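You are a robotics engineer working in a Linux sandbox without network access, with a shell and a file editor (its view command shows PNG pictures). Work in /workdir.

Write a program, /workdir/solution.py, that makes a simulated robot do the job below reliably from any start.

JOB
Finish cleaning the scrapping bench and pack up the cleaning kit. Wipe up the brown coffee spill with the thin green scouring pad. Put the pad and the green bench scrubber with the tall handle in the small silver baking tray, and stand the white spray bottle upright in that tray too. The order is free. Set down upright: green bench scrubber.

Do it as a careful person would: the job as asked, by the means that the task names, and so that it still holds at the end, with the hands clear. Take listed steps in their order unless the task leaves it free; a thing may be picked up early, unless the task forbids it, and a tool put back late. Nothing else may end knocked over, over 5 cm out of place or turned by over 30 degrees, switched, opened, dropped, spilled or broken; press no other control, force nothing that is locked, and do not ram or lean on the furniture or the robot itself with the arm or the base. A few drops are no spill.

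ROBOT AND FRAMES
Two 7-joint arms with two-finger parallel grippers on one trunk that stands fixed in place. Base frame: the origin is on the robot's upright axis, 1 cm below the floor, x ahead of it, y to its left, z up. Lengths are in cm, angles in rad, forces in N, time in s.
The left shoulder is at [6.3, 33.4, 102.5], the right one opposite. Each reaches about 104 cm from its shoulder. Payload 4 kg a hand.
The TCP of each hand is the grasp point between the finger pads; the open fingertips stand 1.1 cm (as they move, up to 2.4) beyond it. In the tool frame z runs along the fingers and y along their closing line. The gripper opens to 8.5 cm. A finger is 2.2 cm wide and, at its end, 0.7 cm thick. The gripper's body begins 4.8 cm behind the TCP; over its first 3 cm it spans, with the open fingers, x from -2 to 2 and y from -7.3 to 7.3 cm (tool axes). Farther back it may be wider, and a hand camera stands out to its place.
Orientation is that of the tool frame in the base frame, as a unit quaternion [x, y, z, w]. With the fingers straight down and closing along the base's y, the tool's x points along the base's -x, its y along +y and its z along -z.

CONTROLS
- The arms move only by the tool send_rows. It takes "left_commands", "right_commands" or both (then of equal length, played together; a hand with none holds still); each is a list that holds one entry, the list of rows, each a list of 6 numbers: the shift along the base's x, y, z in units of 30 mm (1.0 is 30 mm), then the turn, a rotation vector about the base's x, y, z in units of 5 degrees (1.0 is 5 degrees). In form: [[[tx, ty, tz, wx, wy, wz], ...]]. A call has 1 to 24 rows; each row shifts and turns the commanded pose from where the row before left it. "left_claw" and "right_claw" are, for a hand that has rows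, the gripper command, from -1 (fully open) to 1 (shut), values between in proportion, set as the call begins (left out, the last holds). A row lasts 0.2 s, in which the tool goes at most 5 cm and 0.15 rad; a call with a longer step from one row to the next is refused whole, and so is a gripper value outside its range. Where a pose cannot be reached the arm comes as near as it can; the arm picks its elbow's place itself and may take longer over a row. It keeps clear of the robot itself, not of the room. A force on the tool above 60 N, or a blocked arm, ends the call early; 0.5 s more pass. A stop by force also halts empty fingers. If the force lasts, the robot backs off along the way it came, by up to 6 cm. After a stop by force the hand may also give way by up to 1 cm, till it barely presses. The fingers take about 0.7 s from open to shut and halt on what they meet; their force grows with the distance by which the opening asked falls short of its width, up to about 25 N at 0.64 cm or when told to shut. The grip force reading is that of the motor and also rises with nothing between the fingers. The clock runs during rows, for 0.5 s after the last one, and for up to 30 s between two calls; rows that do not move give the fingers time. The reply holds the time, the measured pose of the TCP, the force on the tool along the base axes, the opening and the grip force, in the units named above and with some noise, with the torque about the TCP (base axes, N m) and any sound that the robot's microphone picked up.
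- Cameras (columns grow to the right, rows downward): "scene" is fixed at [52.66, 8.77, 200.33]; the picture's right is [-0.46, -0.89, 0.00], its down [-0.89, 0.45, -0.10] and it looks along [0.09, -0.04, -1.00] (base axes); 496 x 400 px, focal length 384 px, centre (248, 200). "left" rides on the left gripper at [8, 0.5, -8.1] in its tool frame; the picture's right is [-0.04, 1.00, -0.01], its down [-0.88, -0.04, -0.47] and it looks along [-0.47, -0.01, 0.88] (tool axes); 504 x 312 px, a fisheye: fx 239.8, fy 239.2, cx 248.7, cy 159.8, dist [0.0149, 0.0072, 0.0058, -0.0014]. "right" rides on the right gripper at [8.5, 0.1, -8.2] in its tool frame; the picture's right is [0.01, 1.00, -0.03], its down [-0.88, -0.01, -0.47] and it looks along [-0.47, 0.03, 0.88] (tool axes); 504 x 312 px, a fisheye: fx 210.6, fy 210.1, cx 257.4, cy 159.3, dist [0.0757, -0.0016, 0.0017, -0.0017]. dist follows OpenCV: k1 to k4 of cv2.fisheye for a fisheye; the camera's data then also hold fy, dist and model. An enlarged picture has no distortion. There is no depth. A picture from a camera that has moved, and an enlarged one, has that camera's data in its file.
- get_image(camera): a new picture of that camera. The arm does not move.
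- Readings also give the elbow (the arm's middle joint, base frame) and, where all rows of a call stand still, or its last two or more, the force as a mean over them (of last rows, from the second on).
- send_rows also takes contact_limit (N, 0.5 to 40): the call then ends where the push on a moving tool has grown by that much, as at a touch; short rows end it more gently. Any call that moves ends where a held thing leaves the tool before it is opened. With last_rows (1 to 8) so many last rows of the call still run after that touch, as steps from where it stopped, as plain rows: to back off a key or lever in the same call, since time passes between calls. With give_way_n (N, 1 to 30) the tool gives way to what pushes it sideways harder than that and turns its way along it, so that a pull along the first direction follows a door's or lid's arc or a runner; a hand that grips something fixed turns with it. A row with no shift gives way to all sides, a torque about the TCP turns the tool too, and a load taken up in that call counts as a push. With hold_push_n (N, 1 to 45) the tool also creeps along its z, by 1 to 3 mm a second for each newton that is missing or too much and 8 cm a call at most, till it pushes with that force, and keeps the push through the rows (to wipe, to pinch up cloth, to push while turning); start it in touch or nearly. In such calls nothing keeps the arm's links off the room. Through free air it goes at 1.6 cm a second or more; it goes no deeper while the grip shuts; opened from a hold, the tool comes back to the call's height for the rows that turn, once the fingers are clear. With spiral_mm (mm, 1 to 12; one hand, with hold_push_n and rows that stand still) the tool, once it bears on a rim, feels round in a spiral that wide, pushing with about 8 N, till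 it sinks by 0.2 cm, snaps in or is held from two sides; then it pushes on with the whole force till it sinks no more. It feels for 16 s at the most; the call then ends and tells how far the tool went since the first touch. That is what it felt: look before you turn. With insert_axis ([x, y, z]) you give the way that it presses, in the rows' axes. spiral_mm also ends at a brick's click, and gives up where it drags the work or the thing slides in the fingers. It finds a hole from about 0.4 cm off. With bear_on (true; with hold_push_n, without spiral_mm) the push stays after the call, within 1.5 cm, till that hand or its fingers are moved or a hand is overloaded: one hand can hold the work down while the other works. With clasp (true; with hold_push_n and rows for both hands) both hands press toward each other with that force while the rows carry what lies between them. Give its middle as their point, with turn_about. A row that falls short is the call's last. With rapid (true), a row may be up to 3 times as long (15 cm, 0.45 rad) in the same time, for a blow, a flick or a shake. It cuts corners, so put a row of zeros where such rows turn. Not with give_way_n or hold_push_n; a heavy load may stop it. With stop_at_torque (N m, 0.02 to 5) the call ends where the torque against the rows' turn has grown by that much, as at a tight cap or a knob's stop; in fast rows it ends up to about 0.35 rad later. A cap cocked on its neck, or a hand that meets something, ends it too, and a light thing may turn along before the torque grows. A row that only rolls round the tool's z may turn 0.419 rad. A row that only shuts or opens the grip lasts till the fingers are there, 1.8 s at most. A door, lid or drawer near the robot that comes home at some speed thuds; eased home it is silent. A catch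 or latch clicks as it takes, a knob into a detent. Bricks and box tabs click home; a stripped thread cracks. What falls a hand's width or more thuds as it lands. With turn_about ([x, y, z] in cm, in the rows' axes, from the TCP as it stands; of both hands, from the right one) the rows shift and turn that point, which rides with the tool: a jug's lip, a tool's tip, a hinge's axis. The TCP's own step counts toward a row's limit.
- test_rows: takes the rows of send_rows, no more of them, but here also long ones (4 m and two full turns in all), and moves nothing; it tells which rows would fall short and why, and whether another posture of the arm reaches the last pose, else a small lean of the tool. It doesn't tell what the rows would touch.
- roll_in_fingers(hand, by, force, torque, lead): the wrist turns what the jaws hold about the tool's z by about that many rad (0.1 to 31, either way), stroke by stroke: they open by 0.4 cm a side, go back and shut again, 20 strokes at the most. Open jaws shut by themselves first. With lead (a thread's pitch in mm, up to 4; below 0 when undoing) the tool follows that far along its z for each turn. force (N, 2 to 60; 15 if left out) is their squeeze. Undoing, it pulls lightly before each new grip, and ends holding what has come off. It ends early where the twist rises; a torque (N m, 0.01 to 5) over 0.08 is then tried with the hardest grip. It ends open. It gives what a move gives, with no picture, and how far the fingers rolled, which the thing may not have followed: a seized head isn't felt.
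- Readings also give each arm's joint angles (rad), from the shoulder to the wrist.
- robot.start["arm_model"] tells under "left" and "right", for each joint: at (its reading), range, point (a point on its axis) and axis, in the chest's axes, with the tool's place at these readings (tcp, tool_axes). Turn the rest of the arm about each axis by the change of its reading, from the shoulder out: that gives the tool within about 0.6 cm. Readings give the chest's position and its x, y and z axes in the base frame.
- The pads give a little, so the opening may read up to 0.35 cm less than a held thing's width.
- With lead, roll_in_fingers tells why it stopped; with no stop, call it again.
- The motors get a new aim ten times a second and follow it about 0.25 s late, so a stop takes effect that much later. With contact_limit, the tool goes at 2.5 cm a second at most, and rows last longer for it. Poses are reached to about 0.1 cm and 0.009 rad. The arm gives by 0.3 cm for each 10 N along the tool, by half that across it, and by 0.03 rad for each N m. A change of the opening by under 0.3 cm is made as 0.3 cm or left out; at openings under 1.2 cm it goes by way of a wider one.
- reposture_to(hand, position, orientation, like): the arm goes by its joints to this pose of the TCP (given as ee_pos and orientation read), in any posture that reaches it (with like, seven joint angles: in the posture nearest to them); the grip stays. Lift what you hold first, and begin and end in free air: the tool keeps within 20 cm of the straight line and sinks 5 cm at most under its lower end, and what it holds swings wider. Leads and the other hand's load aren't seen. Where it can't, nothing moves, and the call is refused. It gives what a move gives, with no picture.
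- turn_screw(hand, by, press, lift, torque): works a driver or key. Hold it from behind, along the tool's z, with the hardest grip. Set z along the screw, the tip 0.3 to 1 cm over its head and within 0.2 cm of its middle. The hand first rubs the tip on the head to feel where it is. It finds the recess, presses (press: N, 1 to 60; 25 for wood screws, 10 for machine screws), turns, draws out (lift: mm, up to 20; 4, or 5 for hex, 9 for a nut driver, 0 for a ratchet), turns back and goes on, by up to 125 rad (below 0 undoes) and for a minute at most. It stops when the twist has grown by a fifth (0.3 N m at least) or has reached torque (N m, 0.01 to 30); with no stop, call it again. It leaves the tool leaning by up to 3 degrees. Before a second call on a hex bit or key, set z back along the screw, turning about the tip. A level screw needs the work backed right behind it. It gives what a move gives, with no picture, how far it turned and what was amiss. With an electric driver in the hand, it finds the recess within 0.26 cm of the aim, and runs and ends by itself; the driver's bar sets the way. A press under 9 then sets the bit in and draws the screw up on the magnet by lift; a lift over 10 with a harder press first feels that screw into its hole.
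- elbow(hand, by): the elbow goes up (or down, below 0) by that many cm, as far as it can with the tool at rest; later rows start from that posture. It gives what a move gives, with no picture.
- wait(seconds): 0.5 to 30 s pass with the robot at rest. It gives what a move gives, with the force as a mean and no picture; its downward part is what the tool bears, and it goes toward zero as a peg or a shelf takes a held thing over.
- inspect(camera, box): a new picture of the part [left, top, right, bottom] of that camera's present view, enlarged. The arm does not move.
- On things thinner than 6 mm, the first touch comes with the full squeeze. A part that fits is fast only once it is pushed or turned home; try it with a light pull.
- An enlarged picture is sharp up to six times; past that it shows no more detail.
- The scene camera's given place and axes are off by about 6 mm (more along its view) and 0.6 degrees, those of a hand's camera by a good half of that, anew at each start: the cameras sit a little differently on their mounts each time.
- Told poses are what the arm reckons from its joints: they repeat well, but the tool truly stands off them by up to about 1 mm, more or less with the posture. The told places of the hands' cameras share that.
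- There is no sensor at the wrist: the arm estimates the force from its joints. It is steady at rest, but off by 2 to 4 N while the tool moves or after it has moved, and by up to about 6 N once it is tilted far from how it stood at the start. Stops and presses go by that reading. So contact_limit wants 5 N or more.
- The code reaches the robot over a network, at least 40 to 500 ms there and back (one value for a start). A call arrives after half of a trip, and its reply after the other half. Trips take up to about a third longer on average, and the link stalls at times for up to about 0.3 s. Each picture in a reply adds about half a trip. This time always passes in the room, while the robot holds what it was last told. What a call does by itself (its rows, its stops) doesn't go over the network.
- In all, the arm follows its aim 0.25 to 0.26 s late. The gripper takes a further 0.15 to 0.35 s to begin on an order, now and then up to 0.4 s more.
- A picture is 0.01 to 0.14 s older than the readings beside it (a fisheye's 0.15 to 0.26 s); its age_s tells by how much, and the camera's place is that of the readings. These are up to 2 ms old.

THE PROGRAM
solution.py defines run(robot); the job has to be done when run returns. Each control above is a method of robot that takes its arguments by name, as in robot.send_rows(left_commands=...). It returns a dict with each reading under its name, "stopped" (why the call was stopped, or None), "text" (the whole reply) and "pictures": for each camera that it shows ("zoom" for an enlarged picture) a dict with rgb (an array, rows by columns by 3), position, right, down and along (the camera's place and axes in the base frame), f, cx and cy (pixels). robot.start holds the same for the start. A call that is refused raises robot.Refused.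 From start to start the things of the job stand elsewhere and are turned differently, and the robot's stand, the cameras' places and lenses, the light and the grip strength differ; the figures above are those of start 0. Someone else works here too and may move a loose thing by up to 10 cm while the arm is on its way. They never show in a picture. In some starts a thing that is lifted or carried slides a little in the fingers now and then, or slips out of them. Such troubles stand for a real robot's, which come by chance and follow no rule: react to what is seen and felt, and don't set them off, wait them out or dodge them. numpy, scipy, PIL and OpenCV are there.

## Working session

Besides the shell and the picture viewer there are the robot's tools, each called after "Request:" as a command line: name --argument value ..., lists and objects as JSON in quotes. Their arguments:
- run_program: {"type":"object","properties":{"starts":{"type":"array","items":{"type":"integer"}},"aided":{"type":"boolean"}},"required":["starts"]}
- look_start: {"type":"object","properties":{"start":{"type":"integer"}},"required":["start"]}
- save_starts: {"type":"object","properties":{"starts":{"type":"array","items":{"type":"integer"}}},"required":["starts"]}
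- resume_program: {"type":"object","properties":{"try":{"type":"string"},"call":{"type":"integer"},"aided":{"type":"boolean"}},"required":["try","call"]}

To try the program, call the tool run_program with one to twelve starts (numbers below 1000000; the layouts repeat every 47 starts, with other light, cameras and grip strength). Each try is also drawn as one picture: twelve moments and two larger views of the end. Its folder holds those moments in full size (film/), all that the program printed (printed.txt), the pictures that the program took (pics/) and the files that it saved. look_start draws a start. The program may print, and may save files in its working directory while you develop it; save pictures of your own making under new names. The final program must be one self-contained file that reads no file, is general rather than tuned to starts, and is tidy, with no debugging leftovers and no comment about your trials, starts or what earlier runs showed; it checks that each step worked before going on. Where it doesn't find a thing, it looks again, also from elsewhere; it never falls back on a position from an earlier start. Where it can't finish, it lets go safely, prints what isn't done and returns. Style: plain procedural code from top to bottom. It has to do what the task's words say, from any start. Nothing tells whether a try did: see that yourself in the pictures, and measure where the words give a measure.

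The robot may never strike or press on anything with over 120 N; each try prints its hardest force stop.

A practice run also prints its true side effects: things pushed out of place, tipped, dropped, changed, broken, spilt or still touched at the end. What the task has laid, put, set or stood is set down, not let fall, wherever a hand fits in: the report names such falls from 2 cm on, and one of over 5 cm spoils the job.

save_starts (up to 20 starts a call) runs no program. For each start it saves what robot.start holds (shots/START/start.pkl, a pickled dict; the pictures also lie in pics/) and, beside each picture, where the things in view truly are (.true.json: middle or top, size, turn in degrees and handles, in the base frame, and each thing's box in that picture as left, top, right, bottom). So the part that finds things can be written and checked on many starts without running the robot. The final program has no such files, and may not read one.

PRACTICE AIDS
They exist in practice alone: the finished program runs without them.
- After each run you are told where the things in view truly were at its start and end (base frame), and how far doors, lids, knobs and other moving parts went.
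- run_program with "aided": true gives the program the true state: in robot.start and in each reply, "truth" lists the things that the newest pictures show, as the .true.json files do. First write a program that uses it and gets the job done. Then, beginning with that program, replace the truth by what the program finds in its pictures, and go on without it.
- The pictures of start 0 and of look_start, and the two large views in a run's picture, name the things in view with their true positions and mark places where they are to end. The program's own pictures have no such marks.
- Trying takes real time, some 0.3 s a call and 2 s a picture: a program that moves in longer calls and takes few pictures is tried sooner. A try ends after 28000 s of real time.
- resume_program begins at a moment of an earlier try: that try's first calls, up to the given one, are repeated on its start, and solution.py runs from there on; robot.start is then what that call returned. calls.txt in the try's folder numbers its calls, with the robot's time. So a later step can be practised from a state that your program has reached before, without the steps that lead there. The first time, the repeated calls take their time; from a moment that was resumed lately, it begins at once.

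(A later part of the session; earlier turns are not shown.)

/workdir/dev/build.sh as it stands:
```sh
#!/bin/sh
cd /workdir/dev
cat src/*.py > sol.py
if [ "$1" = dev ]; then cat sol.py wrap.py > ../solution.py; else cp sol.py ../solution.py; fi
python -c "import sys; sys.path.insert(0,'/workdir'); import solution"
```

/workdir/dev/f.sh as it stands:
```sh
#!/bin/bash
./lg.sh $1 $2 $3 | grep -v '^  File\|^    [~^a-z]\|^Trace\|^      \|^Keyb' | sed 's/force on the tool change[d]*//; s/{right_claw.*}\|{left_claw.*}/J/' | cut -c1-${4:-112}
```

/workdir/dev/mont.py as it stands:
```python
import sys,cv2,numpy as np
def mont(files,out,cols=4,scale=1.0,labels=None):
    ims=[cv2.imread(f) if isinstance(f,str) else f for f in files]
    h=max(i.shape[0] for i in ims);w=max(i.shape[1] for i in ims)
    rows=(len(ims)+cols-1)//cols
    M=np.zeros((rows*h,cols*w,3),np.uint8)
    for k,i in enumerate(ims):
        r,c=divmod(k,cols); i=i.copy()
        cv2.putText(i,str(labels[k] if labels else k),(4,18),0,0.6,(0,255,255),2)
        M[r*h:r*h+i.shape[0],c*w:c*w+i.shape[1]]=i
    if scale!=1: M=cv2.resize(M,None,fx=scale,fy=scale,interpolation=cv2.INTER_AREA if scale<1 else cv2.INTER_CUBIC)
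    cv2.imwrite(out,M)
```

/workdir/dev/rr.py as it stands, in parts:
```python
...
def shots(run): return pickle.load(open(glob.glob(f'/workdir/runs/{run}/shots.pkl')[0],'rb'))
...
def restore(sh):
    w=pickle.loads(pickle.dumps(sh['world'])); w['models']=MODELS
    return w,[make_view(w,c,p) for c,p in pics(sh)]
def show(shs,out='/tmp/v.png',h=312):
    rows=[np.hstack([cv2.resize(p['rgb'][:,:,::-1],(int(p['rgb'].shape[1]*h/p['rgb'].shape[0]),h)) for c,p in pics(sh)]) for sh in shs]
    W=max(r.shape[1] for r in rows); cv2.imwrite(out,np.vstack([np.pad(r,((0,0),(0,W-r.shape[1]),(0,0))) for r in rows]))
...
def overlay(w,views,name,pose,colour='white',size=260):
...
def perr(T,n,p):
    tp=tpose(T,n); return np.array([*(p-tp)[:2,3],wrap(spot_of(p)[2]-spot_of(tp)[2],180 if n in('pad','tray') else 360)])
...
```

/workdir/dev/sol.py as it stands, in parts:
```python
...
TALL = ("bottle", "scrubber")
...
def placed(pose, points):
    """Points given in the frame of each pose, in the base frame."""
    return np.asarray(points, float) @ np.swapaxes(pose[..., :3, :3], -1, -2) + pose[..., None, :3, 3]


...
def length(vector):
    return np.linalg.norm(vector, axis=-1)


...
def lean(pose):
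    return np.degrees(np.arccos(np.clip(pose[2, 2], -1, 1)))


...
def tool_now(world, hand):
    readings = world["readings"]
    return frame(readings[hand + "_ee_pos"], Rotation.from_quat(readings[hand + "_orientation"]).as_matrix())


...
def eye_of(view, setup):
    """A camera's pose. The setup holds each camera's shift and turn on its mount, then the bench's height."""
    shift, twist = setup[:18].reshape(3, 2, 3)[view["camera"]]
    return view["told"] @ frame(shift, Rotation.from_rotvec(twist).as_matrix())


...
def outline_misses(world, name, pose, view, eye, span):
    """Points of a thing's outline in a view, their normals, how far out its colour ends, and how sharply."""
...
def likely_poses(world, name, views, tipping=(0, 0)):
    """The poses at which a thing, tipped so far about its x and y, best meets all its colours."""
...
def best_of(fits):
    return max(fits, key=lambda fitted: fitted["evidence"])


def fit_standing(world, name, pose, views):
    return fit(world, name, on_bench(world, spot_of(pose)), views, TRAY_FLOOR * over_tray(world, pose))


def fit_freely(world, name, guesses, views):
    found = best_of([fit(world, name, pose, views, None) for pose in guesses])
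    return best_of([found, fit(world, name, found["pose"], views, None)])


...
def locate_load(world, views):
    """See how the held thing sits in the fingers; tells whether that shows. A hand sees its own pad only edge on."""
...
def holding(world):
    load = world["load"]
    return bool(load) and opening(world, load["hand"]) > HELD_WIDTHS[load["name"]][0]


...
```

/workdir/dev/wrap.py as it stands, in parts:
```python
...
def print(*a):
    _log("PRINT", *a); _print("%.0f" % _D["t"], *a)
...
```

```bash
cd /workdir/dev; cat > t33.py <<'EOF'
from rr import *
from multiprocessing import Pool
def job(run):
    SH=shots(run); rows=[]; grip=None
    for k,sh in enumerate(SH[:-1]):
        ld=sh['world']['load']
        if ld.get('name') not in TALL: grip=None; continue
        name=ld['name']
        if grip is None: grip=ld['grip']
        t=sh['truth'].get(name)
        if not t or len(sh['pics'])<3: continue
        w,views=restore(sh)
        if not holding(w): continue
        w['load']['grip']=grip; ok=locate_load(w,views); grip=w['load']['grip']
        h={'scrubber':10.2,'bottle':13.5}[name]
        err=lambda p:length(placed(p,[(-0.3 if name=='bottle' else 0,0,h)])[0]-t['centre'])
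        old=SH[k+1]['world']['poses'][name]
        if SH[k+1]['world']['load'].get('name')!=name: w2,_=restore(sh); old=fit_freely(w2,name,[tool_now(w2,ld['hand'])@np.linalg.inv(ld['grip'])],views)['pose']
        rows.append((run,k,name,ok,err(w['poses'][name]),err(old),abs(lean(w['poses'][name])-t['tilt']),abs(lean(old)-t['tilt'])))
    return rows
runs=[f.split('/')[3] for f in sorted(glob.glob('/workdir/runs/0[2-4]*/shots.pkl')) if f.split('/')[3][:3] in ('027','028','036','042','048')]
with Pool(2) as P: R=sum(P.map(job,runs),[])
for name in TALL:
    A=np.array([r[3:] for r in R if r[2]==name],float); print(name,len(A),'not found',(A[:,0]==0).sum())
    for i,l in enumerate(('new','old','newlean','oldlean'),1): print(l,np.percentile(A[:,i],[50,90,97,99,100]))
for r in sorted(R,key=lambda r:r[5]-r[4])[:8]: print(r[:4],np.array(r[4:]))
EOF
OMP_NUM_THREADS=1 timeout 550 python t33.py
```

```text
bottle 358 not found 0
new [0.21 0.38 0.5  0.92 2.99]
old [0.2  0.41 0.88 1.19 3.  ]
newlean [ 0.44  0.95  1.83  3.   17.91]
oldlean [ 0.49  1.58  3.51  5.43 18.1 ]
scrubber 289 not found 0
new [0.2  0.33 0.4  0.52 1.11]
old [0.2  0.34 0.41 0.5  1.16]
newlean [0.3  0.62 1.01 2.54 3.92]
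oldlean [0.42 0.81 1.28 1.67 2.33]
('028_start144', 44, 'scrubber', np.True_) [1.02 0.5  3.92 1.93]
('027_start67', 37, 'bottle', np.True_) [0.6  0.24 0.09 0.22]
('027_start10', 39, 'bottle', np.True_) [0.45 0.11 0.33 0.96]
('042_start4722', 23, 'bottle', np.True_) [0.53 0.19 0.56 0.62]
('036_start105', 41, 'bottle', np.True_) [0.5  0.18 0.24 1.13]
('042_start4723', 36, 'bottle', np.True_) [0.42 0.12 0.77 0.4 ]
('027_start10', 28, 'bottle', np.True_) [0.38 0.1  0.76 1.04]
('048_start4724', 16, 'bottle', np.True_) [0.41 0.18 0.74 0.24]
```

```bash
cd /workdir/dev; ./build.sh dev
```

```text
(no output)
```

Request:
run_program --starts '[4731,4735,4737,4738,4739,4740,4741,4742,4743,4744,4745,4746]' --aided true

```text
start 4731: the program ran to its end; ended at 616 s after 322 calls; force stops 0; side effects: none; picture: runs/049_start4731/film.png
truly, at the start (base frame, cm): scouring pad middle [91.3, 4.3, 92.1], turned 149.0 degrees; baking tray middle [63.6, 15.4, 92.7], turned -103.0 degrees; bench scrubber middle [85.3, 29.3, 101.8], turned 71.0 degrees; sanitiser bottle middle [87.1, -20.6, 105.2], turned 123.0 degrees
truly, at the end (base frame, cm): scouring pad middle [61.3, 26.9, 92.5], turned -104.0 degrees; baking tray middle [63.9, 20.7, 92.7], turned -104.0 degrees; bench scrubber middle [61.9, 12.7, 102.2], turned 166.0 degrees; sanitiser bottle middle [70.8, 25.3, 105.6], turned 76.0 degrees; sanitiser bottle trigger middle [69.9, 21.8, 114.6], turned to -0.0 degrees (shut 0.0, open 20.0)
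truly, parts that move: sanitiser bottle trigger turns from 0 (shut) to 20 (open) degrees: -0 at the start, -0 to -0 on the way, -0 at the end
367 Trouble: the bottle slipped out of the fingers
417 Trouble: the bottle is not where it was
615 Done: the spill is wiped up and the kit stands in the tray.
t 615 cpu 97

start 4735: the program ran to its end; ended at 513 s after 276 calls; force stops 0; side effects: none; picture: runs/049_start4735/film.png
truly, at the start (base frame, cm): scouring pad middle [82.8, -16.2, 92.0], turned -171.0 degrees; baking tray middle [63.3, 21.7, 92.5], turned -104.0 degrees; bench scrubber middle [89.3, 17.7, 101.7], turned 167.0 degrees; sanitiser bottle middle [97.4, -2.2, 105.0], turned 85.0 degrees
truly, at the end (base frame, cm): scouring pad middle [60.7, 27.7, 92.4], turned -104.0 degrees; baking tray middle [63.3, 21.7, 92.5], turned -104.0 degrees; bench scrubber middle [61.1, 13.5, 102.1], turned 167.0 degrees; sanitiser bottle middle [70.2, 26.7, 105.4], turned 75.0 degrees; sanitiser bottle trigger middle [69.3, 23.1, 114.5], turned to -0.0 degrees (shut 0.0, open 20.0)
truly, parts that move: sanitiser bottle trigger turns from 0 (shut) to 20 (open) degrees: -0 at the start, -0 to -0 on the way, -0 at the end
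293 Trouble: the bottle slipped out of the fingers
511 Done: the spill is wiped up and the kit stands in the tray.
t 511 cpu 78

start 4737: the program ran to its end; ended at 369 s after 210 calls; force stops 0; side effects: none; picture: runs/049_start4737/film.png
truly, at the start (base frame, cm): scouring pad middle [62.8, -1.7, 92.4], turned -53.0 degrees; baking tray middle [65.4, 30.7, 92.9], turned 80.0 degrees; bench scrubber middle [88.4, 11.6, 102.1], turned 13.0 degrees; sanitiser bottle middle [85.8, -12.5, 105.4], turned 75.0 degrees
truly, at the end (base frame, cm): scouring pad middle [62.0, 37.2, 92.8], turned 80.0 degrees; baking tray middle [65.3, 30.7, 92.9], turned 80.0 degrees; bench scrubber middle [64.3, 23.0, 102.5], turned -10.0 degrees; sanitiser bottle middle [71.8, 36.3, 105.8], turned 75.0 degrees; sanitiser bottle trigger middle [70.9, 32.7, 114.8], turned to -0.0 degrees (shut 0.0, open 20.0)
truly, parts that move: sanitiser bottle trigger turns from 0 (shut) to 20 (open) degrees: -0 at the start, -0 to -0 on the way, -0 at the end
368 Done: the spill is wiped up and the kit stands in the tray.
t 368 cpu 61

start 4738: the program ran to its end; ended at 416 s after 200 calls; force stops 0; side effects: none; picture: runs/049_start4738/film.png
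truly, at the start (base frame, cm): scouring pad middle [79.3, -19.0, 92.9], turned 128.0 degrees; baking tray middle [59.6, 26.2, 93.4], turned 117.0 degrees; bench scrubber middle [86.1, 16.3, 102.6], turned 167.0 degrees; sanitiser bottle middle [70.9, -36.9, 105.9], turned 51.0 degrees; sanitiser bottle trigger middle [68.6, -39.8, 114.9], turned to -0.0 degrees (shut 0.0, open 20.0)
truly, at the end (base frame, cm): scouring pad middle [58.2, 19.2, 93.2], turned 116.0 degrees; baking tray middle [59.6, 26.1, 93.4], turned 117.0 degrees; bench scrubber middle [56.0, 33.1, 103.0], turned -153.0 degrees; sanitiser bottle middle [67.7, 22.7, 106.3], turned 116.0 degrees; sanitiser bottle trigger middle [69.4, 19.4, 115.3], turned to -0.0 degrees (shut 0.0, open 20.0)
truly, parts that move: sanitiser bottle trigger turns from 0 (shut) to 20 (open) degrees: -0 at the start, -0 to -0 on the way, -0 at the end
414 Done: the spill is wiped up and the kit stands in the tray.
t 414 cpu 62

start 4739: the program ran to its end; ended at 547 s after 277 calls; force stops 0; side effects: none; picture: runs/049_start4739/film.png
truly, at the start (base frame, cm): scouring pad middle [81.5, -25.7, 91.9], turned -89.0 degrees; baking tray middle [60.7, 17.8, 92.4], turned -89.0 degrees; bench scrubber middle [89.1, 6.5, 101.6], turned -103.0 degrees; sanitiser bottle middle [86.6, -49.6, 104.9], turned -34.0 degrees
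truly, at the end (base frame, cm): scouring pad middle [56.5, 23.6, 92.3], turned 91.0 degrees; baking tray middle [60.7, 17.8, 92.4], turned -89.0 degrees; bench scrubber middle [60.8, 10.1, 102.0], turned 1.0 degrees; sanitiser bottle middle [66.1, 24.3, 105.3], turned 91.0 degrees; sanitiser bottle trigger middle [66.1, 20.7, 114.3], turned to -0.0 degrees (shut 0.0, open 20.0)
truly, parts that move: sanitiser bottle trigger turns from 0 (shut) to 20 (open) degrees: -0 at the start, -0 to -0 on the way, -0 at the end; mug cupboard left door turns from 0 (shut) to 105 (open) degrees: 0 at the start, 0 to 0 on the way, 0 at the end; rinse tap lever turns from 0 (shut) to 60 (open) degrees: -0 at the start, -0 to -0 on the way, -0 at the end
298 Trouble: there is no way to carry the bottle
298 Trouble: there is no way to carry the bottle
545 Done: the spill is wiped up and the kit stands in the tray.
t 545 cpu 85

start 4740: the program ran to its end; ended at 1106 s after 497 calls; force stops 0; side effects: none; picture: runs/049_start4740/film.png
truly, at the start (base frame, cm): scouring pad middle [77.4, -16.4, 92.9], turned 34.0 degrees; baking tray middle [69.1, 20.0, 93.5], turned 174.0 degrees; bench scrubber middle [73.4, 43.9, 102.6], turned 148.0 degrees; sanitiser bottle middle [98.1, 5.3, 106.0], turned 91.0 degrees
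truly, at the end (base frame, cm): scouring pad middle [46.1, -33.1, 92.9], turned -22.0 degrees; baking tray middle [69.1, 20.0, 93.5], turned 174.0 degrees; bench scrubber middle [73.4, 43.9, 102.6], turned 148.0 degrees; sanitiser bottle middle [98.1, 5.3, 106.0], turned 91.0 degrees
truly, parts that move: sanitiser bottle trigger turns from 0 (shut) to 20 (open) degrees: -0 at the start, -0 to -0 on the way, -0 at the end
208 Trouble: the pad has moved
254 Trouble: the pad has moved
298 Trouble: the pad has moved
344 Trouble: the pad has moved
393 Trouble: the pad has moved
438 Trouble: the pad has moved
484 Trouble: the pad has moved
530 Trouble: the pad has moved
575 Trouble: the pad has moved
623 Trouble: the pad has moved
669 Trouble: the pad has moved
714 Trouble: the pad has moved
761 Trouble: the pad has moved
809 Trouble: the pad has moved
854 Trouble: the pad has moved
901 Trouble: the pad has moved
946 Trouble: the pad has moved
996 Trouble: the pad has moved
1038 Trouble: the pad has moved
1082 Trouble: the pad has moved
 time abort

t 1106 cpu 205

start 4741: the program ran to its end; ended at 432 s after 224 calls; force stops 0; side effects: none; picture: runs/049_start4741/film.png
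truly, at the start (base frame, cm): scouring pad middle [83.9, -13.3, 92.8], turned 61.0 degrees; baking tray middle [61.4, 18.9, 93.3], turned -58.0 degrees; bench scrubber middle [96.5, 24.8, 102.5], turned -130.0 degrees; sanitiser bottle middle [78.8, -35.3, 105.8], turned 90.0 degrees
truly, at the end (base frame, cm): scouring pad middle [60.7, 12.1, 93.2], turned 120.0 degrees; baking tray middle [61.4, 18.9, 93.3], turned -58.0 degrees; bench scrubber middle [57.0, 26.1, 102.9], turned -149.0 degrees; sanitiser bottle middle [69.8, 16.5, 106.2], turned 122.0 degrees; sanitiser bottle trigger middle [71.8, 13.4, 115.2], turned to -0.0 degrees (shut 0.0, open 20.0)
truly, parts that move: sanitiser bottle trigger turns from 0 (shut) to 20 (open) degrees: -0 at the start, -0 to -0 on the way, -0 at the end; cloth cupboard right door turns from 0 (shut) to 105 (open) degrees: 0 at the start, 0 to 0 on the way, 0 at the end
431 Done: the spill is wiped up and the kit stands in the tray.
t 431 cpu 59

start 4742: the program ran to its end; ended at 380 s after 197 calls; force stops 0; side effects: none; picture: runs/049_start4742/film.png
truly, at the start (base frame, cm): scouring pad middle [79.3, -19.0, 92.6], turned -54.0 degrees; baking tray middle [65.7, 7.8, 93.2], turned 159.0 degrees; bench scrubber middle [77.7, 30.6, 102.3], turned -63.0 degrees; sanitiser bottle middle [85.5, -49.8, 105.6], turned -41.0 degrees
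truly, at the end (base frame, cm): scouring pad middle [72.8, 9.7, 93.0], turned -19.0 degrees; baking tray middle [65.7, 7.7, 93.2], turned 159.0 degrees; bench scrubber middle [58.4, 10.4, 102.7], turned -111.0 degrees; sanitiser bottle middle [69.7, 0.1, 106.0], turned -21.0 degrees; sanitiser bottle trigger middle [66.3, 1.4, 115.1], turned to -0.0 degrees (shut 0.0, open 20.0)
truly, parts that move: sanitiser bottle trigger turns from 0 (shut) to 20 (open) degrees: -0 at the start, -0 to -0 on the way, -0 at the end; mug cupboard right door turns from 0 (shut) to 105 (open) degrees: 0 at the start, 0 to 0 on the way, 0 at the end; cloth cupboard right door turns from 0 (shut) to 105 (open) degrees: 0 at the start, 0 to 0 on the way, 0 at the end; rinse tap lever turns from 0 (shut) to 60 (open) degrees: -0 at the start, -0 to -0 on the way, -0 at the end
379 Done: the spill is wiped up and the kit stands in the tray.
t 379 cpu 55

start 4743: the program ran to its end; ended at 613 s after 295 calls; force stops 0; side effects: none; picture: runs/049_start4743/film.png
truly, at the start (base frame, cm): scouring pad middle [79.2, -16.8, 92.5], turned 94.0 degrees; baking tray middle [56.2, 15.6, 93.0], turned -133.0 degrees; bench scrubber middle [93.6, 4.3, 102.2], turned -135.0 degrees; sanitiser bottle middle [72.9, 40.4, 105.5], turned 173.0 degrees
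truly, at the end (base frame, cm): scouring pad middle [57.2, 22.6, 92.9], turned -134.0 degrees; baking tray middle [56.2, 15.6, 93.0], turned -133.0 degrees; bench scrubber middle [50.9, 10.2, 102.6], turned -43.0 degrees; sanitiser bottle middle [65.2, 16.9, 105.9], turned -134.0 degrees; sanitiser bottle trigger middle [67.7, 19.6, 115.0], turned to -0.0 degrees (shut 0.0, open 20.0)
truly, parts that move: sanitiser bottle trigger turns from 0 (shut) to 20 (open) degrees: -0 at the start, -0 to -0 on the way, -0 at the end; rinse tap lever turns from 0 (shut) to 60 (open) degrees: -0 at the start, -0 to -0 on the way, -0 at the end
252 Trouble: the left arm was stopped on its way
610 Done: the spill is wiped up and the kit stands in the tray.
t 610 cpu 81

start 4744: the program ran to its end; ended at 443 s after 225 calls; force stops 0; side effects: none; picture: runs/049_start4744/film.png
truly, at the start (base frame, cm): scouring pad middle [87.3, 13.9, 92.9], turned -134.0 degrees; baking tray middle [60.2, 21.0, 93.4], turned 83.0 degrees; bench scrubber middle [81.8, 45.2, 102.6], turned 2.0 degrees; sanitiser bottle middle [83.9, -26.7, 105.9], turned -144.0 degrees
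truly, at the end (base frame, cm): scouring pad middle [65.0, 26.3, 93.3], turned -98.0 degrees; baking tray middle [60.2, 21.0, 93.4], turned 83.0 degrees; bench scrubber middle [59.1, 13.3, 103.0], turned -7.0 degrees; sanitiser bottle middle [55.5, 28.5, 106.3], turned -97.0 degrees; sanitiser bottle trigger middle [56.0, 32.1, 115.4], turned to -0.0 degrees (shut 0.0, open 20.0)
truly, parts that move: sanitiser bottle trigger turns from 0 (shut) to 20 (open) degrees: -0 at the start, -0 to -0 on the way, -0 at the end; mug cupboard right door turns from 0 (shut) to 105 (open) degrees: 10.1 at the start, 10.1 to 10.1 on the way, 10.1 at the end
441 Done: the spill is wiped up and the kit stands in the tray.
t 441 cpu 63

start 4745: the program ran to its end; ended at 1103 s after 820 calls; force stops 0; side effects: none; picture: runs/049_start4745/film.png
truly, at the start (base frame, cm): scouring pad middle [81.9, -5.2, 92.6], turned 79.0 degrees; baking tray middle [59.1, 29.8, 93.1], turned -156.0 degrees; bench scrubber middle [89.0, -24.9, 102.3], turned -126.0 degrees; sanitiser bottle middle [88.5, 44.0, 105.6], turned 152.0 degrees
truly, at the end (base frame, cm): scouring pad middle [62.5, 36.1, 93.0], turned -155.0 degrees; baking tray middle [59.1, 29.8, 93.1], turned -156.0 degrees; bench scrubber middle [89.0, -24.9, 102.3], turned -126.0 degrees; sanitiser bottle middle [67.3, 27.4, 106.0], turned -156.0 degrees; sanitiser bottle trigger middle [70.7, 28.9, 115.0], turned to -0.0 degrees (shut 0.0, open 20.0)
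truly, parts that move: sanitiser bottle trigger turns from 0 (shut) to 20 (open) degrees: -0 at the start, -0 to -0 on the way, -0 at the end
 time abort

t 1103 cpu 41

start 4746: the program ran to its end; ended at 965 s after 442 calls; force stops 0; side effects: none; picture: runs/049_start4746/film.png
truly, at the start (base frame, cm): scouring pad middle [94.7, 4.9, 93.4], turned -57.0 degrees; baking tray middle [55.6, 27.2, 93.9], turned 105.0 degrees; bench scrubber middle [87.3, 36.6, 103.1], turned 47.0 degrees; sanitiser bottle middle [97.5, -29.6, 106.4], turned 99.0 degrees
truly, at the end (base frame, cm): scouring pad middle [47.0, -23.3, 93.4], turned -31.0 degrees; baking tray middle [55.6, 27.2, 93.9], turned 105.0 degrees; bench scrubber middle [87.3, 36.6, 103.1], turned 47.0 degrees; sanitiser bottle middle [97.5, -29.6, 106.4], turned 99.0 degrees
truly, parts that move: sanitiser bottle trigger turns from 0 (shut) to 20 (open) degrees: -0 at the start, -0 to -0 on the way, -0 at the end; mug cupboard right door turns from 0 (shut) to 105 (open) degrees: 0 at the start, 0 to 0 on the way, 0 at the end; mug cupboard left door turns from 0 (shut) to 105 (open) degrees: 0 at the start, 0 to 0 on the way, 0 at the end
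197 Trouble: the pad has moved
229 Trouble: the pad has moved
264 Trouble: the pad has moved
297 Trouble: the pad has moved
331 Trouble: the pad has moved
367 Trouble: the pad has moved
402 Trouble: the pad has moved
435 Trouble: the pad has moved
469 Trouble: the pad has moved
501 Trouble: the pad has moved
535 Trouble: the pad has moved
568 Trouble: the pad has moved
603 Trouble: the pad has moved
638 Trouble: the pad has moved
674 Trouble: the pad has moved
708 Trouble: the pad has moved
742 Trouble: the pad has moved
776 Trouble: the pad has moved
811 Trouble: the pad has moved
846 Trouble: the pad has moved
879 Trouble: the pad has moved
912 Trouble: the pad has moved
947 Trouble: the pad has moved
964 Not done: the pad is not packed in the tray
964 Not done: the bottle is not packed in the tray
964 Not done: the scrubber is not packed in the tray
t 964 cpu 115
```

```bash
cd /workdir/dev; cat lg.sh; grep -n "PRINT" ../runs/049_start4746/log.txt | head -3;  n=$(grep -n "PRINT" ../runs/049_start4746/log.txt | head -1 | cut -d: -f1); sed -n "$((n-16)),$((n+22))p" ../runs/049_start4746/log.txt | cut -c1-150; echo; n=$(grep -n "PRINT" ../runs/049_start4740/log.txt | head -1 | cut -d: -f1); sed -n "$((n-12)),$((n))p" ../runs/049_start4740/log.txt | cut -c1-150
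```

```text
#!/bin/sh
# lg.sh run from to : compact log (drops side locates that are fine and idle repostures)
python - "$@" <<'P'
import sys,re,glob
f=glob.glob(f'/workdir/runs/{sys.argv[1]}/log.txt')[0]; a,b=(int(sys.argv[2]),int(sys.argv[3])) if len(sys.argv)>3 else (0,9999)
first=False; out=[]; last={}
for l in open(f):
    p=l.split()
    if not p or not p[0].isdigit(): print(l.rstrip()); continue
    if not a<=int(p[0])<=b: continue
    if p[2]=='views': first=True; v=p[3]; continue
    if p[2] in('pad','tray','scrubber','bottle'):
        m=re.search(r'err \[(.*?)\] yaw (\S+)',l); bad='NOT' in l or not m or max(abs(float(x)) for x in m[1].split())>.7 or abs(float(m[2]))>3
        if first or bad: print('   ',v,' '.join(p[2:]).replace('lean 0.0/0','').replace('OK ',''))
        first=False; continue
    if p[2]=='repo':
        pos=[round(float(x)) for x in re.search(r'\[(.*?)\]',l)[1].split()]
        if last.get(p[3])!=pos or 'stop' in l: print(p[0],'repo',p[3],*pos,l[l.index('stop'):].strip() if 'stop' in l else '')
        last[p[3]]=pos; continue
    print(p[0],re.sub(r'stopped in row (\d+) \(\w+ hand\): the ',r'STOP\1 ',' '.join(p[2:])).replace("contact_limit","cl").replace("'",""))
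P
112:  84  196.9 PRINT Trouble: the pad has moved
134: 100  229.4 PRINT Trouble: the pad has moved
156: 116  263.6 PRINT Trouble: the pad has moved
  75  178.8 views #13 3
  75  178.8     pad OK m0.52 [47.2 -22.8 148.5] err [0.2 0.5 -0.1] yaw -0.5 lean 0.0/0
  75  178.8     scrubber OK m0.59 [87.6 37.0 48.1] err [0.3 0.4 -0.0] yaw 1.1 lean 0.0/0
  75  178.8     bottle OK m0.71 [97.6 -29.2 98.1] err [0.1 0.1 -0.1] yaw -0.9 lean 0.0/0
  75  178.8     tray OK  [55.9 27.9 104.5] err [0.3 0.7 -0.0] yaw -0.5 lean 0.0/0
  75  178.8 pack_pad
  75  178.8 slide_pad edge_places
  75  178.8 pinch_pad
  76  183.9   send l 1 [47.8 52.7 129.8] F[-4 1 -4] w3.80 {'left_claw': 0.11}  
  77  183.9 REFUSED reposture_to it found no way there; nothing moved [-0.11 0.27 0.02 2.16 1.28 -1.48 -1.54] [-1.07 0.14 0.09 1.67 1.79 -1.58 -1.32]
  78  186.8   repo l  [54.4 30.4 127.2] F[-6 2 0] w3.80   
  79  188.8   repo l  [49.6 8.6 122.8] F[-8 2 2] w3.80   
  80  193.3   repo l  [12.0 -13.4 148.6] F[-9 2 1] w3.80   
  81  196.9   repo l  [35.7 -15.7 93.3] F[-5 2 -1] w3.80   
  84  196.9 views #14 3
  84  196.9     pad OK m0.82 [48.5 -26.5 -42.6] err [1.5 -3.2 -0.2] yaw -11.6 lean 0.0/0
  84  196.9 PRINT Trouble: the pad has moved
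  85  203.0   repo l  [12.3 -8.3 154.1] F[-9 1 2] w3.80   
  86  207.6   repo l  [51.3 21.6 122.1] F[-5 2 -1] w3.80   
  87  210.8   repo l  [47.8 52.7 129.9] F[-3 1 -2] w3.80   
  88  212.2   send l 1 [47.8 52.7 129.9] F[-3 1 -2] w6.00 {'left_claw': -0.41}  
  88  212.2 survey
  91  212.2 views #15 3
  91  212.2     pad OK m0.51 [47.2 -22.9 -31.1] err [0.2 0.4 -0.2] yaw -0.1 lean 0.0/0
  91  212.2     scrubber OK m0.59 [87.6 36.9 48.1] err [0.3 0.3 -0.1] yaw 1.1 lean 0.0/0
  91  212.2     bottle OK m0.72 [97.6 -29.3 97.8] err [0.1 -0.0 -0.1] yaw -1.2 lean 0.0/0
  91  212.2     tray OK  [56.0 27.7 104.5] err [0.4 0.5 -0.1] yaw -0.5 lean 0.0/0
  91  212.2 pack_pad
  91  212.2 slide_pad edge_places
  91  212.2 pinch_pad
  92  217.2   send l 1 [47.8 52.7 129.9] F[-3 1 -2] w3.80 {'left_claw': 0.11}  
  93  217.2 REFUSED reposture_to it found no way there; nothing moved [-0.28 0.26 0.05 2.12 1.22 -1.45 -1.50] [-1.09 0.14 0.08 1.67 1.78 -1.58 -1.32]
  94  219.7   repo l  [55.2 36.0 128.5] F[-5 1 0] w3.80   
  95  221.5   repo l  [55.9 19.4 124.8] F[-9 3 -1] w3.80   
  96  226.0   repo l  [14.7 -11.5 148.4] F[-9 2 1] w3.80   
  97  229.4   repo l  [35.6 -15.9 93.2] F[-5 2 -1] w3.80   
 100  229.4 views #16 3
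 100  229.4     pad OK m0.83 [47.4 -25.1 139.0] err [0.4 -1.8 -0.1] yaw -10.0 lean 0.0/0
 100  229.4 PRINT Trouble: the pad has moved

 102  187.1     pad OK m0.56 [46.0 -32.9 -22.1] err [-0.1 0.2 -0.4] yaw -0.1 lean 0.0/0
 102  187.1     scrubber OK m0.66 [73.6 44.3 148.5] err [0.2 0.4 -0.4] yaw 0.5 lean 0.0/0
 102  187.1     bottle OK m0.65 [98.3 5.9 90.8] err [0.2 0.3 -0.5] yaw -0.2 lean 0.0/0
 102  187.1     tray OK  [69.2 20.4 173.8] err [0.1 0.4 -0.5] yaw -0.2 lean 0.0/0
 102  187.1 pinch_pad
 103  191.8   send l 1 [45.4 49.7 126.9] F[-5 2 2] w3.75 {'left_claw': 0.11}  
 104  194.2   repo r  [44.4 -26.1 130.5] F[2 -3 -3] w8.04   
 105  198.3   repo l  [31.7 6.2 102.0] F[-1 -0 1] w3.75   
 106  202.1   repo l  [16.9 -18.3 101.7] F[-1 -0 -0] w3.75   
 107  207.7   repo l  [33.5 -27.8 92.5] F[-5 3 1] w3.75   
 110  207.7 views #21 3
 110  207.7     pad OK m0.76 [46.4 -35.5 -32.9] err [0.3 -2.4 -0.4] yaw -10.9 lean 0.0/0
 110  207.7 PRINT Trouble: the pad has moved
```

```bash
cd /workdir/dev; n=$(grep -n "take_hold" ../runs/049_start4745/log.txt | tail -1 | cut -d: -f1); sed -n "$((n-6)),$((n+22))p" ../runs/049_start4745/log.txt | cut -c1-220; tail -32 ../runs/049_start4745/log.txt | grep -v '^    ' | cut -c1-200
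```

```text
 102  242.8 survey
 105  242.8 views #17 3
 105  242.8     pad OK m0.72 [62.4 36.1 24.9] err [-0.1 -0.0 -0.1] yaw -0.1 lean 0.0/0
 105  242.8     scrubber OK m0.65 [89.0 -25.1 -125.4] err [-0.0 -0.2 -0.0] yaw 0.6 lean 0.0/0
 105  242.8     bottle OK m0.65 [88.2 44.2 151.8] err [-0.0 0.0 -0.0] yaw -0.2 lean 0.0/0
 105  242.8     tray OK  [58.9 29.9 23.5] err [-0.2 0.1 -0.1] yaw -0.5 lean 0.0/0
 105  242.8 take_hold
 106  251.6   repo l  [47.0 47.7 111.9] F[-1 1 -0] w5.99   
 107  255.3   repo l  [57.6 58.1 117.3] F[1 2 -1] w5.99   
 108  259.1   repo l  [75.2 45.4 113.5] F[-0 1 -2] w5.99   
 111  259.1 views #18 3
 111  259.1     bottle OK m0.66 [88.2 44.1 151.9] err [-0.0 -0.1 0.0] yaw -0.1 lean 0.0/0
 111  259.1     pad OK m0.65 [62.5 36.1 24.9] err [-0.0 -0.0 -0.1] yaw -0.1 lean 0.0/0
 111  259.1     scrubber OK m0.67 [89.0 -25.2 -125.4] err [-0.0 -0.3 0.0] yaw 0.6 lean 0.0/0
 111  259.1     tray OK  [58.9 29.9 23.5] err [-0.2 0.1 -0.0] yaw -0.5 lean 0.0/0
 112  266.7   send l 8 [83.1 44.5 112.2] F[1 1 -2] w5.99 {'contact_limit': 12}  
 114  266.7 views #19 2
 114  266.7     bottle OK m0.68 [88.2 44.1 151.7] err [-0.0 -0.1 0.0] yaw -0.3 lean 0.0/0
 115  271.2   send l 5 [88.0 44.1 111.3] F[-0 1 -2] w5.99 {'contact_limit': 12}  
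 117  271.2 views #20 2
 117  271.2     bottle OK m0.67 [88.0 44.1 152.2] err [-0.3 -0.1 0.0] yaw 0.2 lean 0.0/0
 118  274.6   send l 1 [87.9 44.1 111.3] F[-0 2 -2] w3.00 {'left_claw': 1.0}  
 119  277.6   send l 7 [88.0 44.1 115.7] F[-1 1 -9] w3.00   in[-5.5 0.1 1.6] z17.9 tilt0
 119  277.6 set_down
 122  277.6 views #21 3
 122  277.6     bottle OK m0.62 [88.0 44.0 152.2] err [-0.3 -0.1 -0.0] yaw 0.2 lean 0.2/0
 122  277.6     pad OK m0.67 [62.4 36.0 24.8] err [-0.1 -0.1 -0.1] yaw -0.2 lean 0.0/0
 122  277.6     scrubber OK m0.68 [88.9 -25.2 -125.4] err [-0.1 -0.3 0.0] yaw 0.6 lean 0.0/0
 122  277.6     tray OK  [58.9 29.9 23.5] err [-0.2 0.1 -0.0] yaw -0.5 lean 0.0/0
 814 1095.8   send l 11 [39.8 30.7 117.1] F[3 5 -1] w4.55 {'contact_limit': 15}  
 815 1095.8 REFUSED reposture_to it found no way there; nothing moved [1.61 1.55 2.13 1.89 -0.13 1.04 -1.04] [1.69 1.31 1.87 1.89 0.21 1.07 -1.43]
 816 1095.8 REFUSED reposture_to it found no way there; nothing moved [1.65 1.43 2.00 1.89 0.04 1.06 -1.24] [1.69 1.31 1.87 1.89 0.21 1.07 -1.43]
 817 1099.3   send l 11 [39.8 30.7 117.1] F[3 5 -2] w4.55 {'contact_limit': 15}  
 818 1099.3 REFUSED reposture_to it found no way there; nothing moved [1.61 1.55 2.13 1.89 -0.13 1.04 -1.04] [1.69 1.31 1.87 1.90 0.21 1.07 -1.43]
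 819 1099.3 REFUSED reposture_to it found no way there; nothing moved [1.65 1.43 2.00 1.89 0.04 1.06 -1.24] [1.69 1.31 1.87 1.90 0.21 1.07 -1.43]
 820 1102.9   send l 11 [39.9 30.8 117.1] F[2 6 -2] w4.55 {'contact_limit': 15}  
 821 1102.9 Traceback (most recent call last):
  File "solution.py", line 2139, in run
  File "solution.py", line 2040, in run
  File "solution.py", line 578, in stand_back
  File "solution.py", line 563, in park
  File "solution.py", line 521, in travel
  File "solution.py", line 2094, in f
KeyboardInterrupt: time abort
```

```bash
cd /workdir/dev; ./f.sh 049_start4745 122 172 170; grep -h -c REFUSED ../runs/04[2-9]*/log.txt | tr '\n' ' '; grep -h REFUSED ../runs/0[2-4]*/log.txt | cut -d'[' -f1 | cut -c13- | sort | uniq -c
```

```text
    #21 bottle m0.62 [88.0 44.0 152.2] err [-0.3 -0.1 -0.0] yaw 0.2 lean 0.2/0
123 send l 9 [78.1 36.5 115.7] F[1 2 -10] w2.96 in[-6.1 0.2 1.5] z17.3 tilt4
    #22 bottle m0.68 [77.3 36.2 173.4] err [-0.2 -0.2 0.0] yaw 0.4 lean 3.0/4
127 send l 11 [66.8 27.2 116.1] F[2 5 -10] w2.96 in[-6.1 0.1 1.5] z17.8 tilt1
    #23 bottle m0.64 [67.0 27.5 -157.2] err [0.0 -0.1 0.0] yaw -0.2 lean 0.2/1
131 send l 1 [66.7 26.9 116.2] F[2 4 -10] w2.96 in[-6.1 0.2 1.5] z17.8 tilt0
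132 send l 5 [66.9 27.0 113.4] F[1 4 -9] w2.96 in[-6.1 0.1 1.5] z15.0 tilt0
133 send l 10 [66.8 27.0 112.3] F[0 4 -6] w2.96 {cl: 5} STOP8  in[-6.1 0.1 1.5] z13.9 tilt0
133 let_go
134 send l 1 [66.9 27.0 112.3] F[2 3 -2] w4.55 J
135 send l 1 [66.8 26.9 112.0] F[3 5 -3] w4.55 {cl: 5}
136 send l 8 [63.8 23.6 112.0] F[2 3 -2] w4.55
140 send l 5 [60.2 19.3 112.1] F[2 5 -2] w4.55
    #25 bottle m0.64 [67.2 27.4 -156.7] err [0.1 0.0 0.1] yaw -0.7 lean 0.2/0
144 REFUSED reposture_to it found no way there; nothing moved [1.51 1.82 2.43 1.89 -0.54 1.03 -0.59] [1.43 1.62 2.13 1.63 -0.72 0.93 -0.71]
145 repo l 52 23 116 
146 REFUSED reposture_to it found no way there; nothing moved [1.51 1.82 2.43 1.89 -0.54 1.03 -0.59] [1.63 1.01 1.39 1.76 0.73 1.00 -1.86]
147 repo l 44 31 117 
148 REFUSED reposture_to it found no way there; nothing moved [1.51 1.82 2.43 1.89 -0.54 1.03 -0.59] [1.60 1.00 1.44 1.83 0.66 1.21 -1.82]
149 repo l 40 33 116 
150 REFUSED reposture_to it found no way there; nothing moved [1.51 1.82 2.43 1.89 -0.54 1.03 -0.59] [1.59 0.97 1.45 1.86 0.58 1.29 -1.81]
151 repo l 38 34 114 
152 REFUSED reposture_to it found no way there; nothing moved [1.51 1.82 2.43 1.89 -0.54 1.03 -0.59] [1.60 0.95 1.45 1.88 0.53 1.31 -1.83]
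153 repo l 38 34 113 
154 REFUSED reposture_to it found no way there; nothing moved [1.51 1.82 2.43 1.89 -0.54 1.03 -0.59] [1.60 0.93 1.46 1.89 0.50 1.30 -1.85]
156 REFUSED reposture_to it found no way there; nothing moved [1.51 1.82 2.43 1.89 -0.54 1.03 -0.59] [1.56 1.37 1.94 1.89 -0.01 1.17 -1.23]
157 repo l 41 31 115 
158 REFUSED reposture_to it found no way there; nothing moved [1.51 1.82 2.43 1.89 -0.54 1.03 -0.59] [1.65 0.86 1.35 1.89 0.68 1.29 -2.00]
159 repo l 38 34 114 
160 REFUSED reposture_to it found no way there; nothing moved [1.51 1.82 2.43 1.89 -0.54 1.03 -0.59] [1.58 1.34 1.89 1.89 0.08 1.16 -1.30]
161 repo l 40 31 116 
162 REFUSED reposture_to it found no way there; nothing moved [1.51 1.82 2.43 1.89 -0.54 1.03 -0.59] [1.64 1.36 1.91 1.89 0.09 1.06 -1.31]
163 REFUSED reposture_to it found no way there; nothing moved [1.58 1.59 2.17 1.89 -0.22 1.05 -0.95] [1.64 1.36 1.91 1.89 0.09 1.06 -1.31]
164 repo l 41 31 116 
165 REFUSED reposture_to it found no way there; nothing moved [1.58 1.59 2.17 1.89 -0.22 1.05 -0.95] [1.66 0.86 1.36 1.89 0.69 1.30 -2.00]
166 repo l 38 33 114 
167 repo l 41 30 117 
168 REFUSED reposture_to it found no way there; nothing moved [1.51 1.82 2.43 1.89 -0.54 1.03 -0.59] [1.70 1.26 1.80 1.89 0.28 1.04 -1.51]
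170 REFUSED reposture_to it found no way there; nothing moved [1.51 1.82 2.43 1.89 -0.54 1.03 -0.59] [1.70 1.27 1.82 1.89 0.28 1.05 -1.50]
171 REFUSED reposture_to it found no way there; nothing moved [1.61 1.55 2.13 1.89 -0.13 1.04 -1.04] [1.70 1.27 1.82 1.89 0.28 1.05 -1.50]
172 repo l 40 31 117 

3 2 2 4 1 2 0 0 1 0 0 0 1 0 0 0 0 0 4 3 0 4 0 1 0 2 0 0 0 0 1 4 1 2 2 3 0 441 19     583 REFUSED reposture_to it found no way there; nothing moved 
      1 REFUSED send_rows row 1 steps farther than a row can; nothing moved 
```

```bash
cd /workdir/dev; cat > t34.py <<'EOF'
from rr import *
show([shots('049_start4746')[14],shots('049_start4740')[21]])
EOF
python t34.py
```

```text
(no output)
```

View /tmp/v.png

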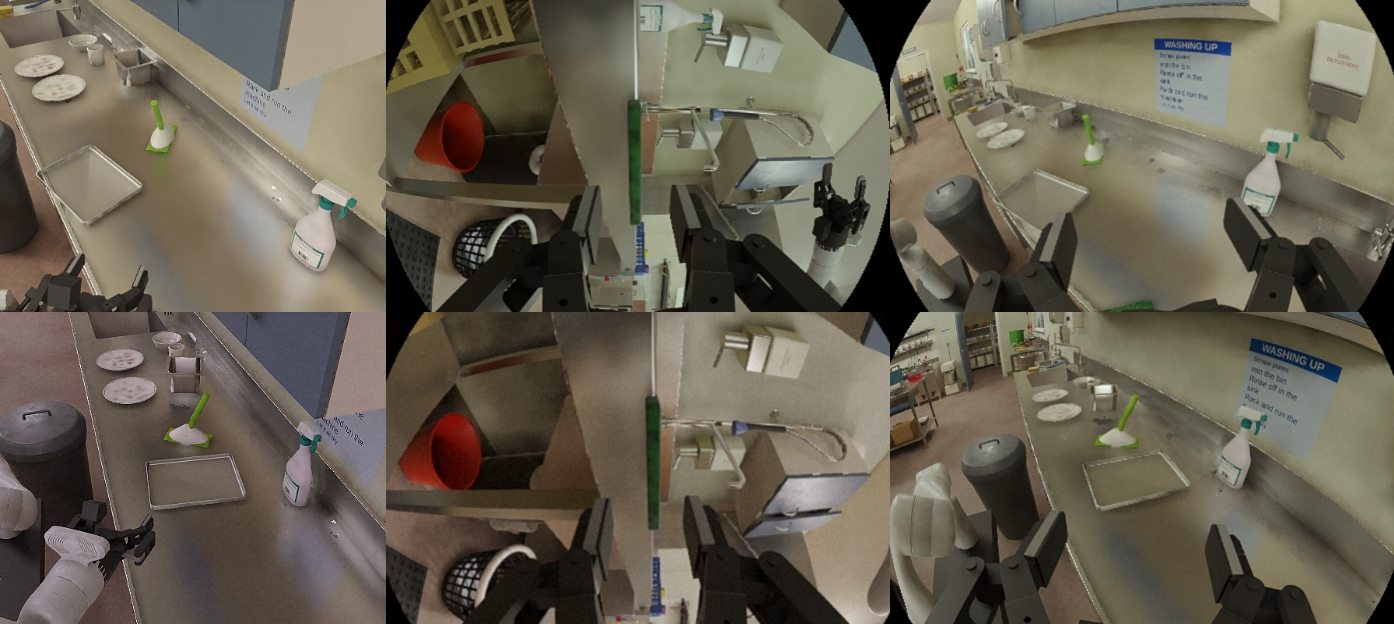

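```bash
cd /workdir/dev; cat > t34.py <<'EOF'
from rr import *
out=[]
for run,k in (('049_start4746',14),('049_start4746',16),('049_start4740',21),('049_start4740',23)):
    sh=shots(run)[k]; w,views=restore(sh); T=sh['truth']; known=w['poses']['pad']
    u=fit_standing(w,'pad',known,views); f=best_of([fit_standing(w,'pad',p,views) for p in likely_poses(w,'pad',views)])
    print(run,k,'known',perr(T,'pad',known))
    for l,x in (('unmoved',u),('found',f)): print('  ',l,perr(T,'pad',x['pose']),round(x['match'],2),round(x['evidence']),[len(outline_misses(w,'pad',x['pose'],v,eye_of(v,x['setup']),.4)[0]) for v in views])
    if k in(14,21): out+=[overlay(w,views,'pad',known,'green',220),overlay(w,views,'pad',f['pose'],'green',220)]
cv2.imwrite('/tmp/v.png',np.vstack(out))
EOF
python t34.py
```

```text
049_start4746 14 known [ 0.23  0.51 -0.54]
   unmoved [0.22 0.38 1.56] 0.39 15 [6, 78, 9]
   found [  1.53  -3.15 -11.6 ] 0.76 47 [0, 78, 0]
049_start4746 16 known [ 0.15  0.44 -0.13]
   unmoved [0.26 0.36 2.06] 0.39 14 [6, 78, 6]
   found [ 0.39 -1.78 -9.98] 0.82 53 [0, 78, 0]
049_start4740 21 known [-0.06  0.22 -0.13]
   unmoved [  0.33  -2.4  -10.89] 0.7 41 [0, 78, 0]
   found [  2.59  -4.37 -15.02] 0.76 47 [0, 78, 0]
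049_start4740 23 known [ 0.4  -4.88  0.9 ]
   unmoved [-0.12  0.17  0.37] 0.56 47 [0, 78, 66]
   found [-0.12  0.17  0.38] 0.56 47 [0, 78, 66]
```

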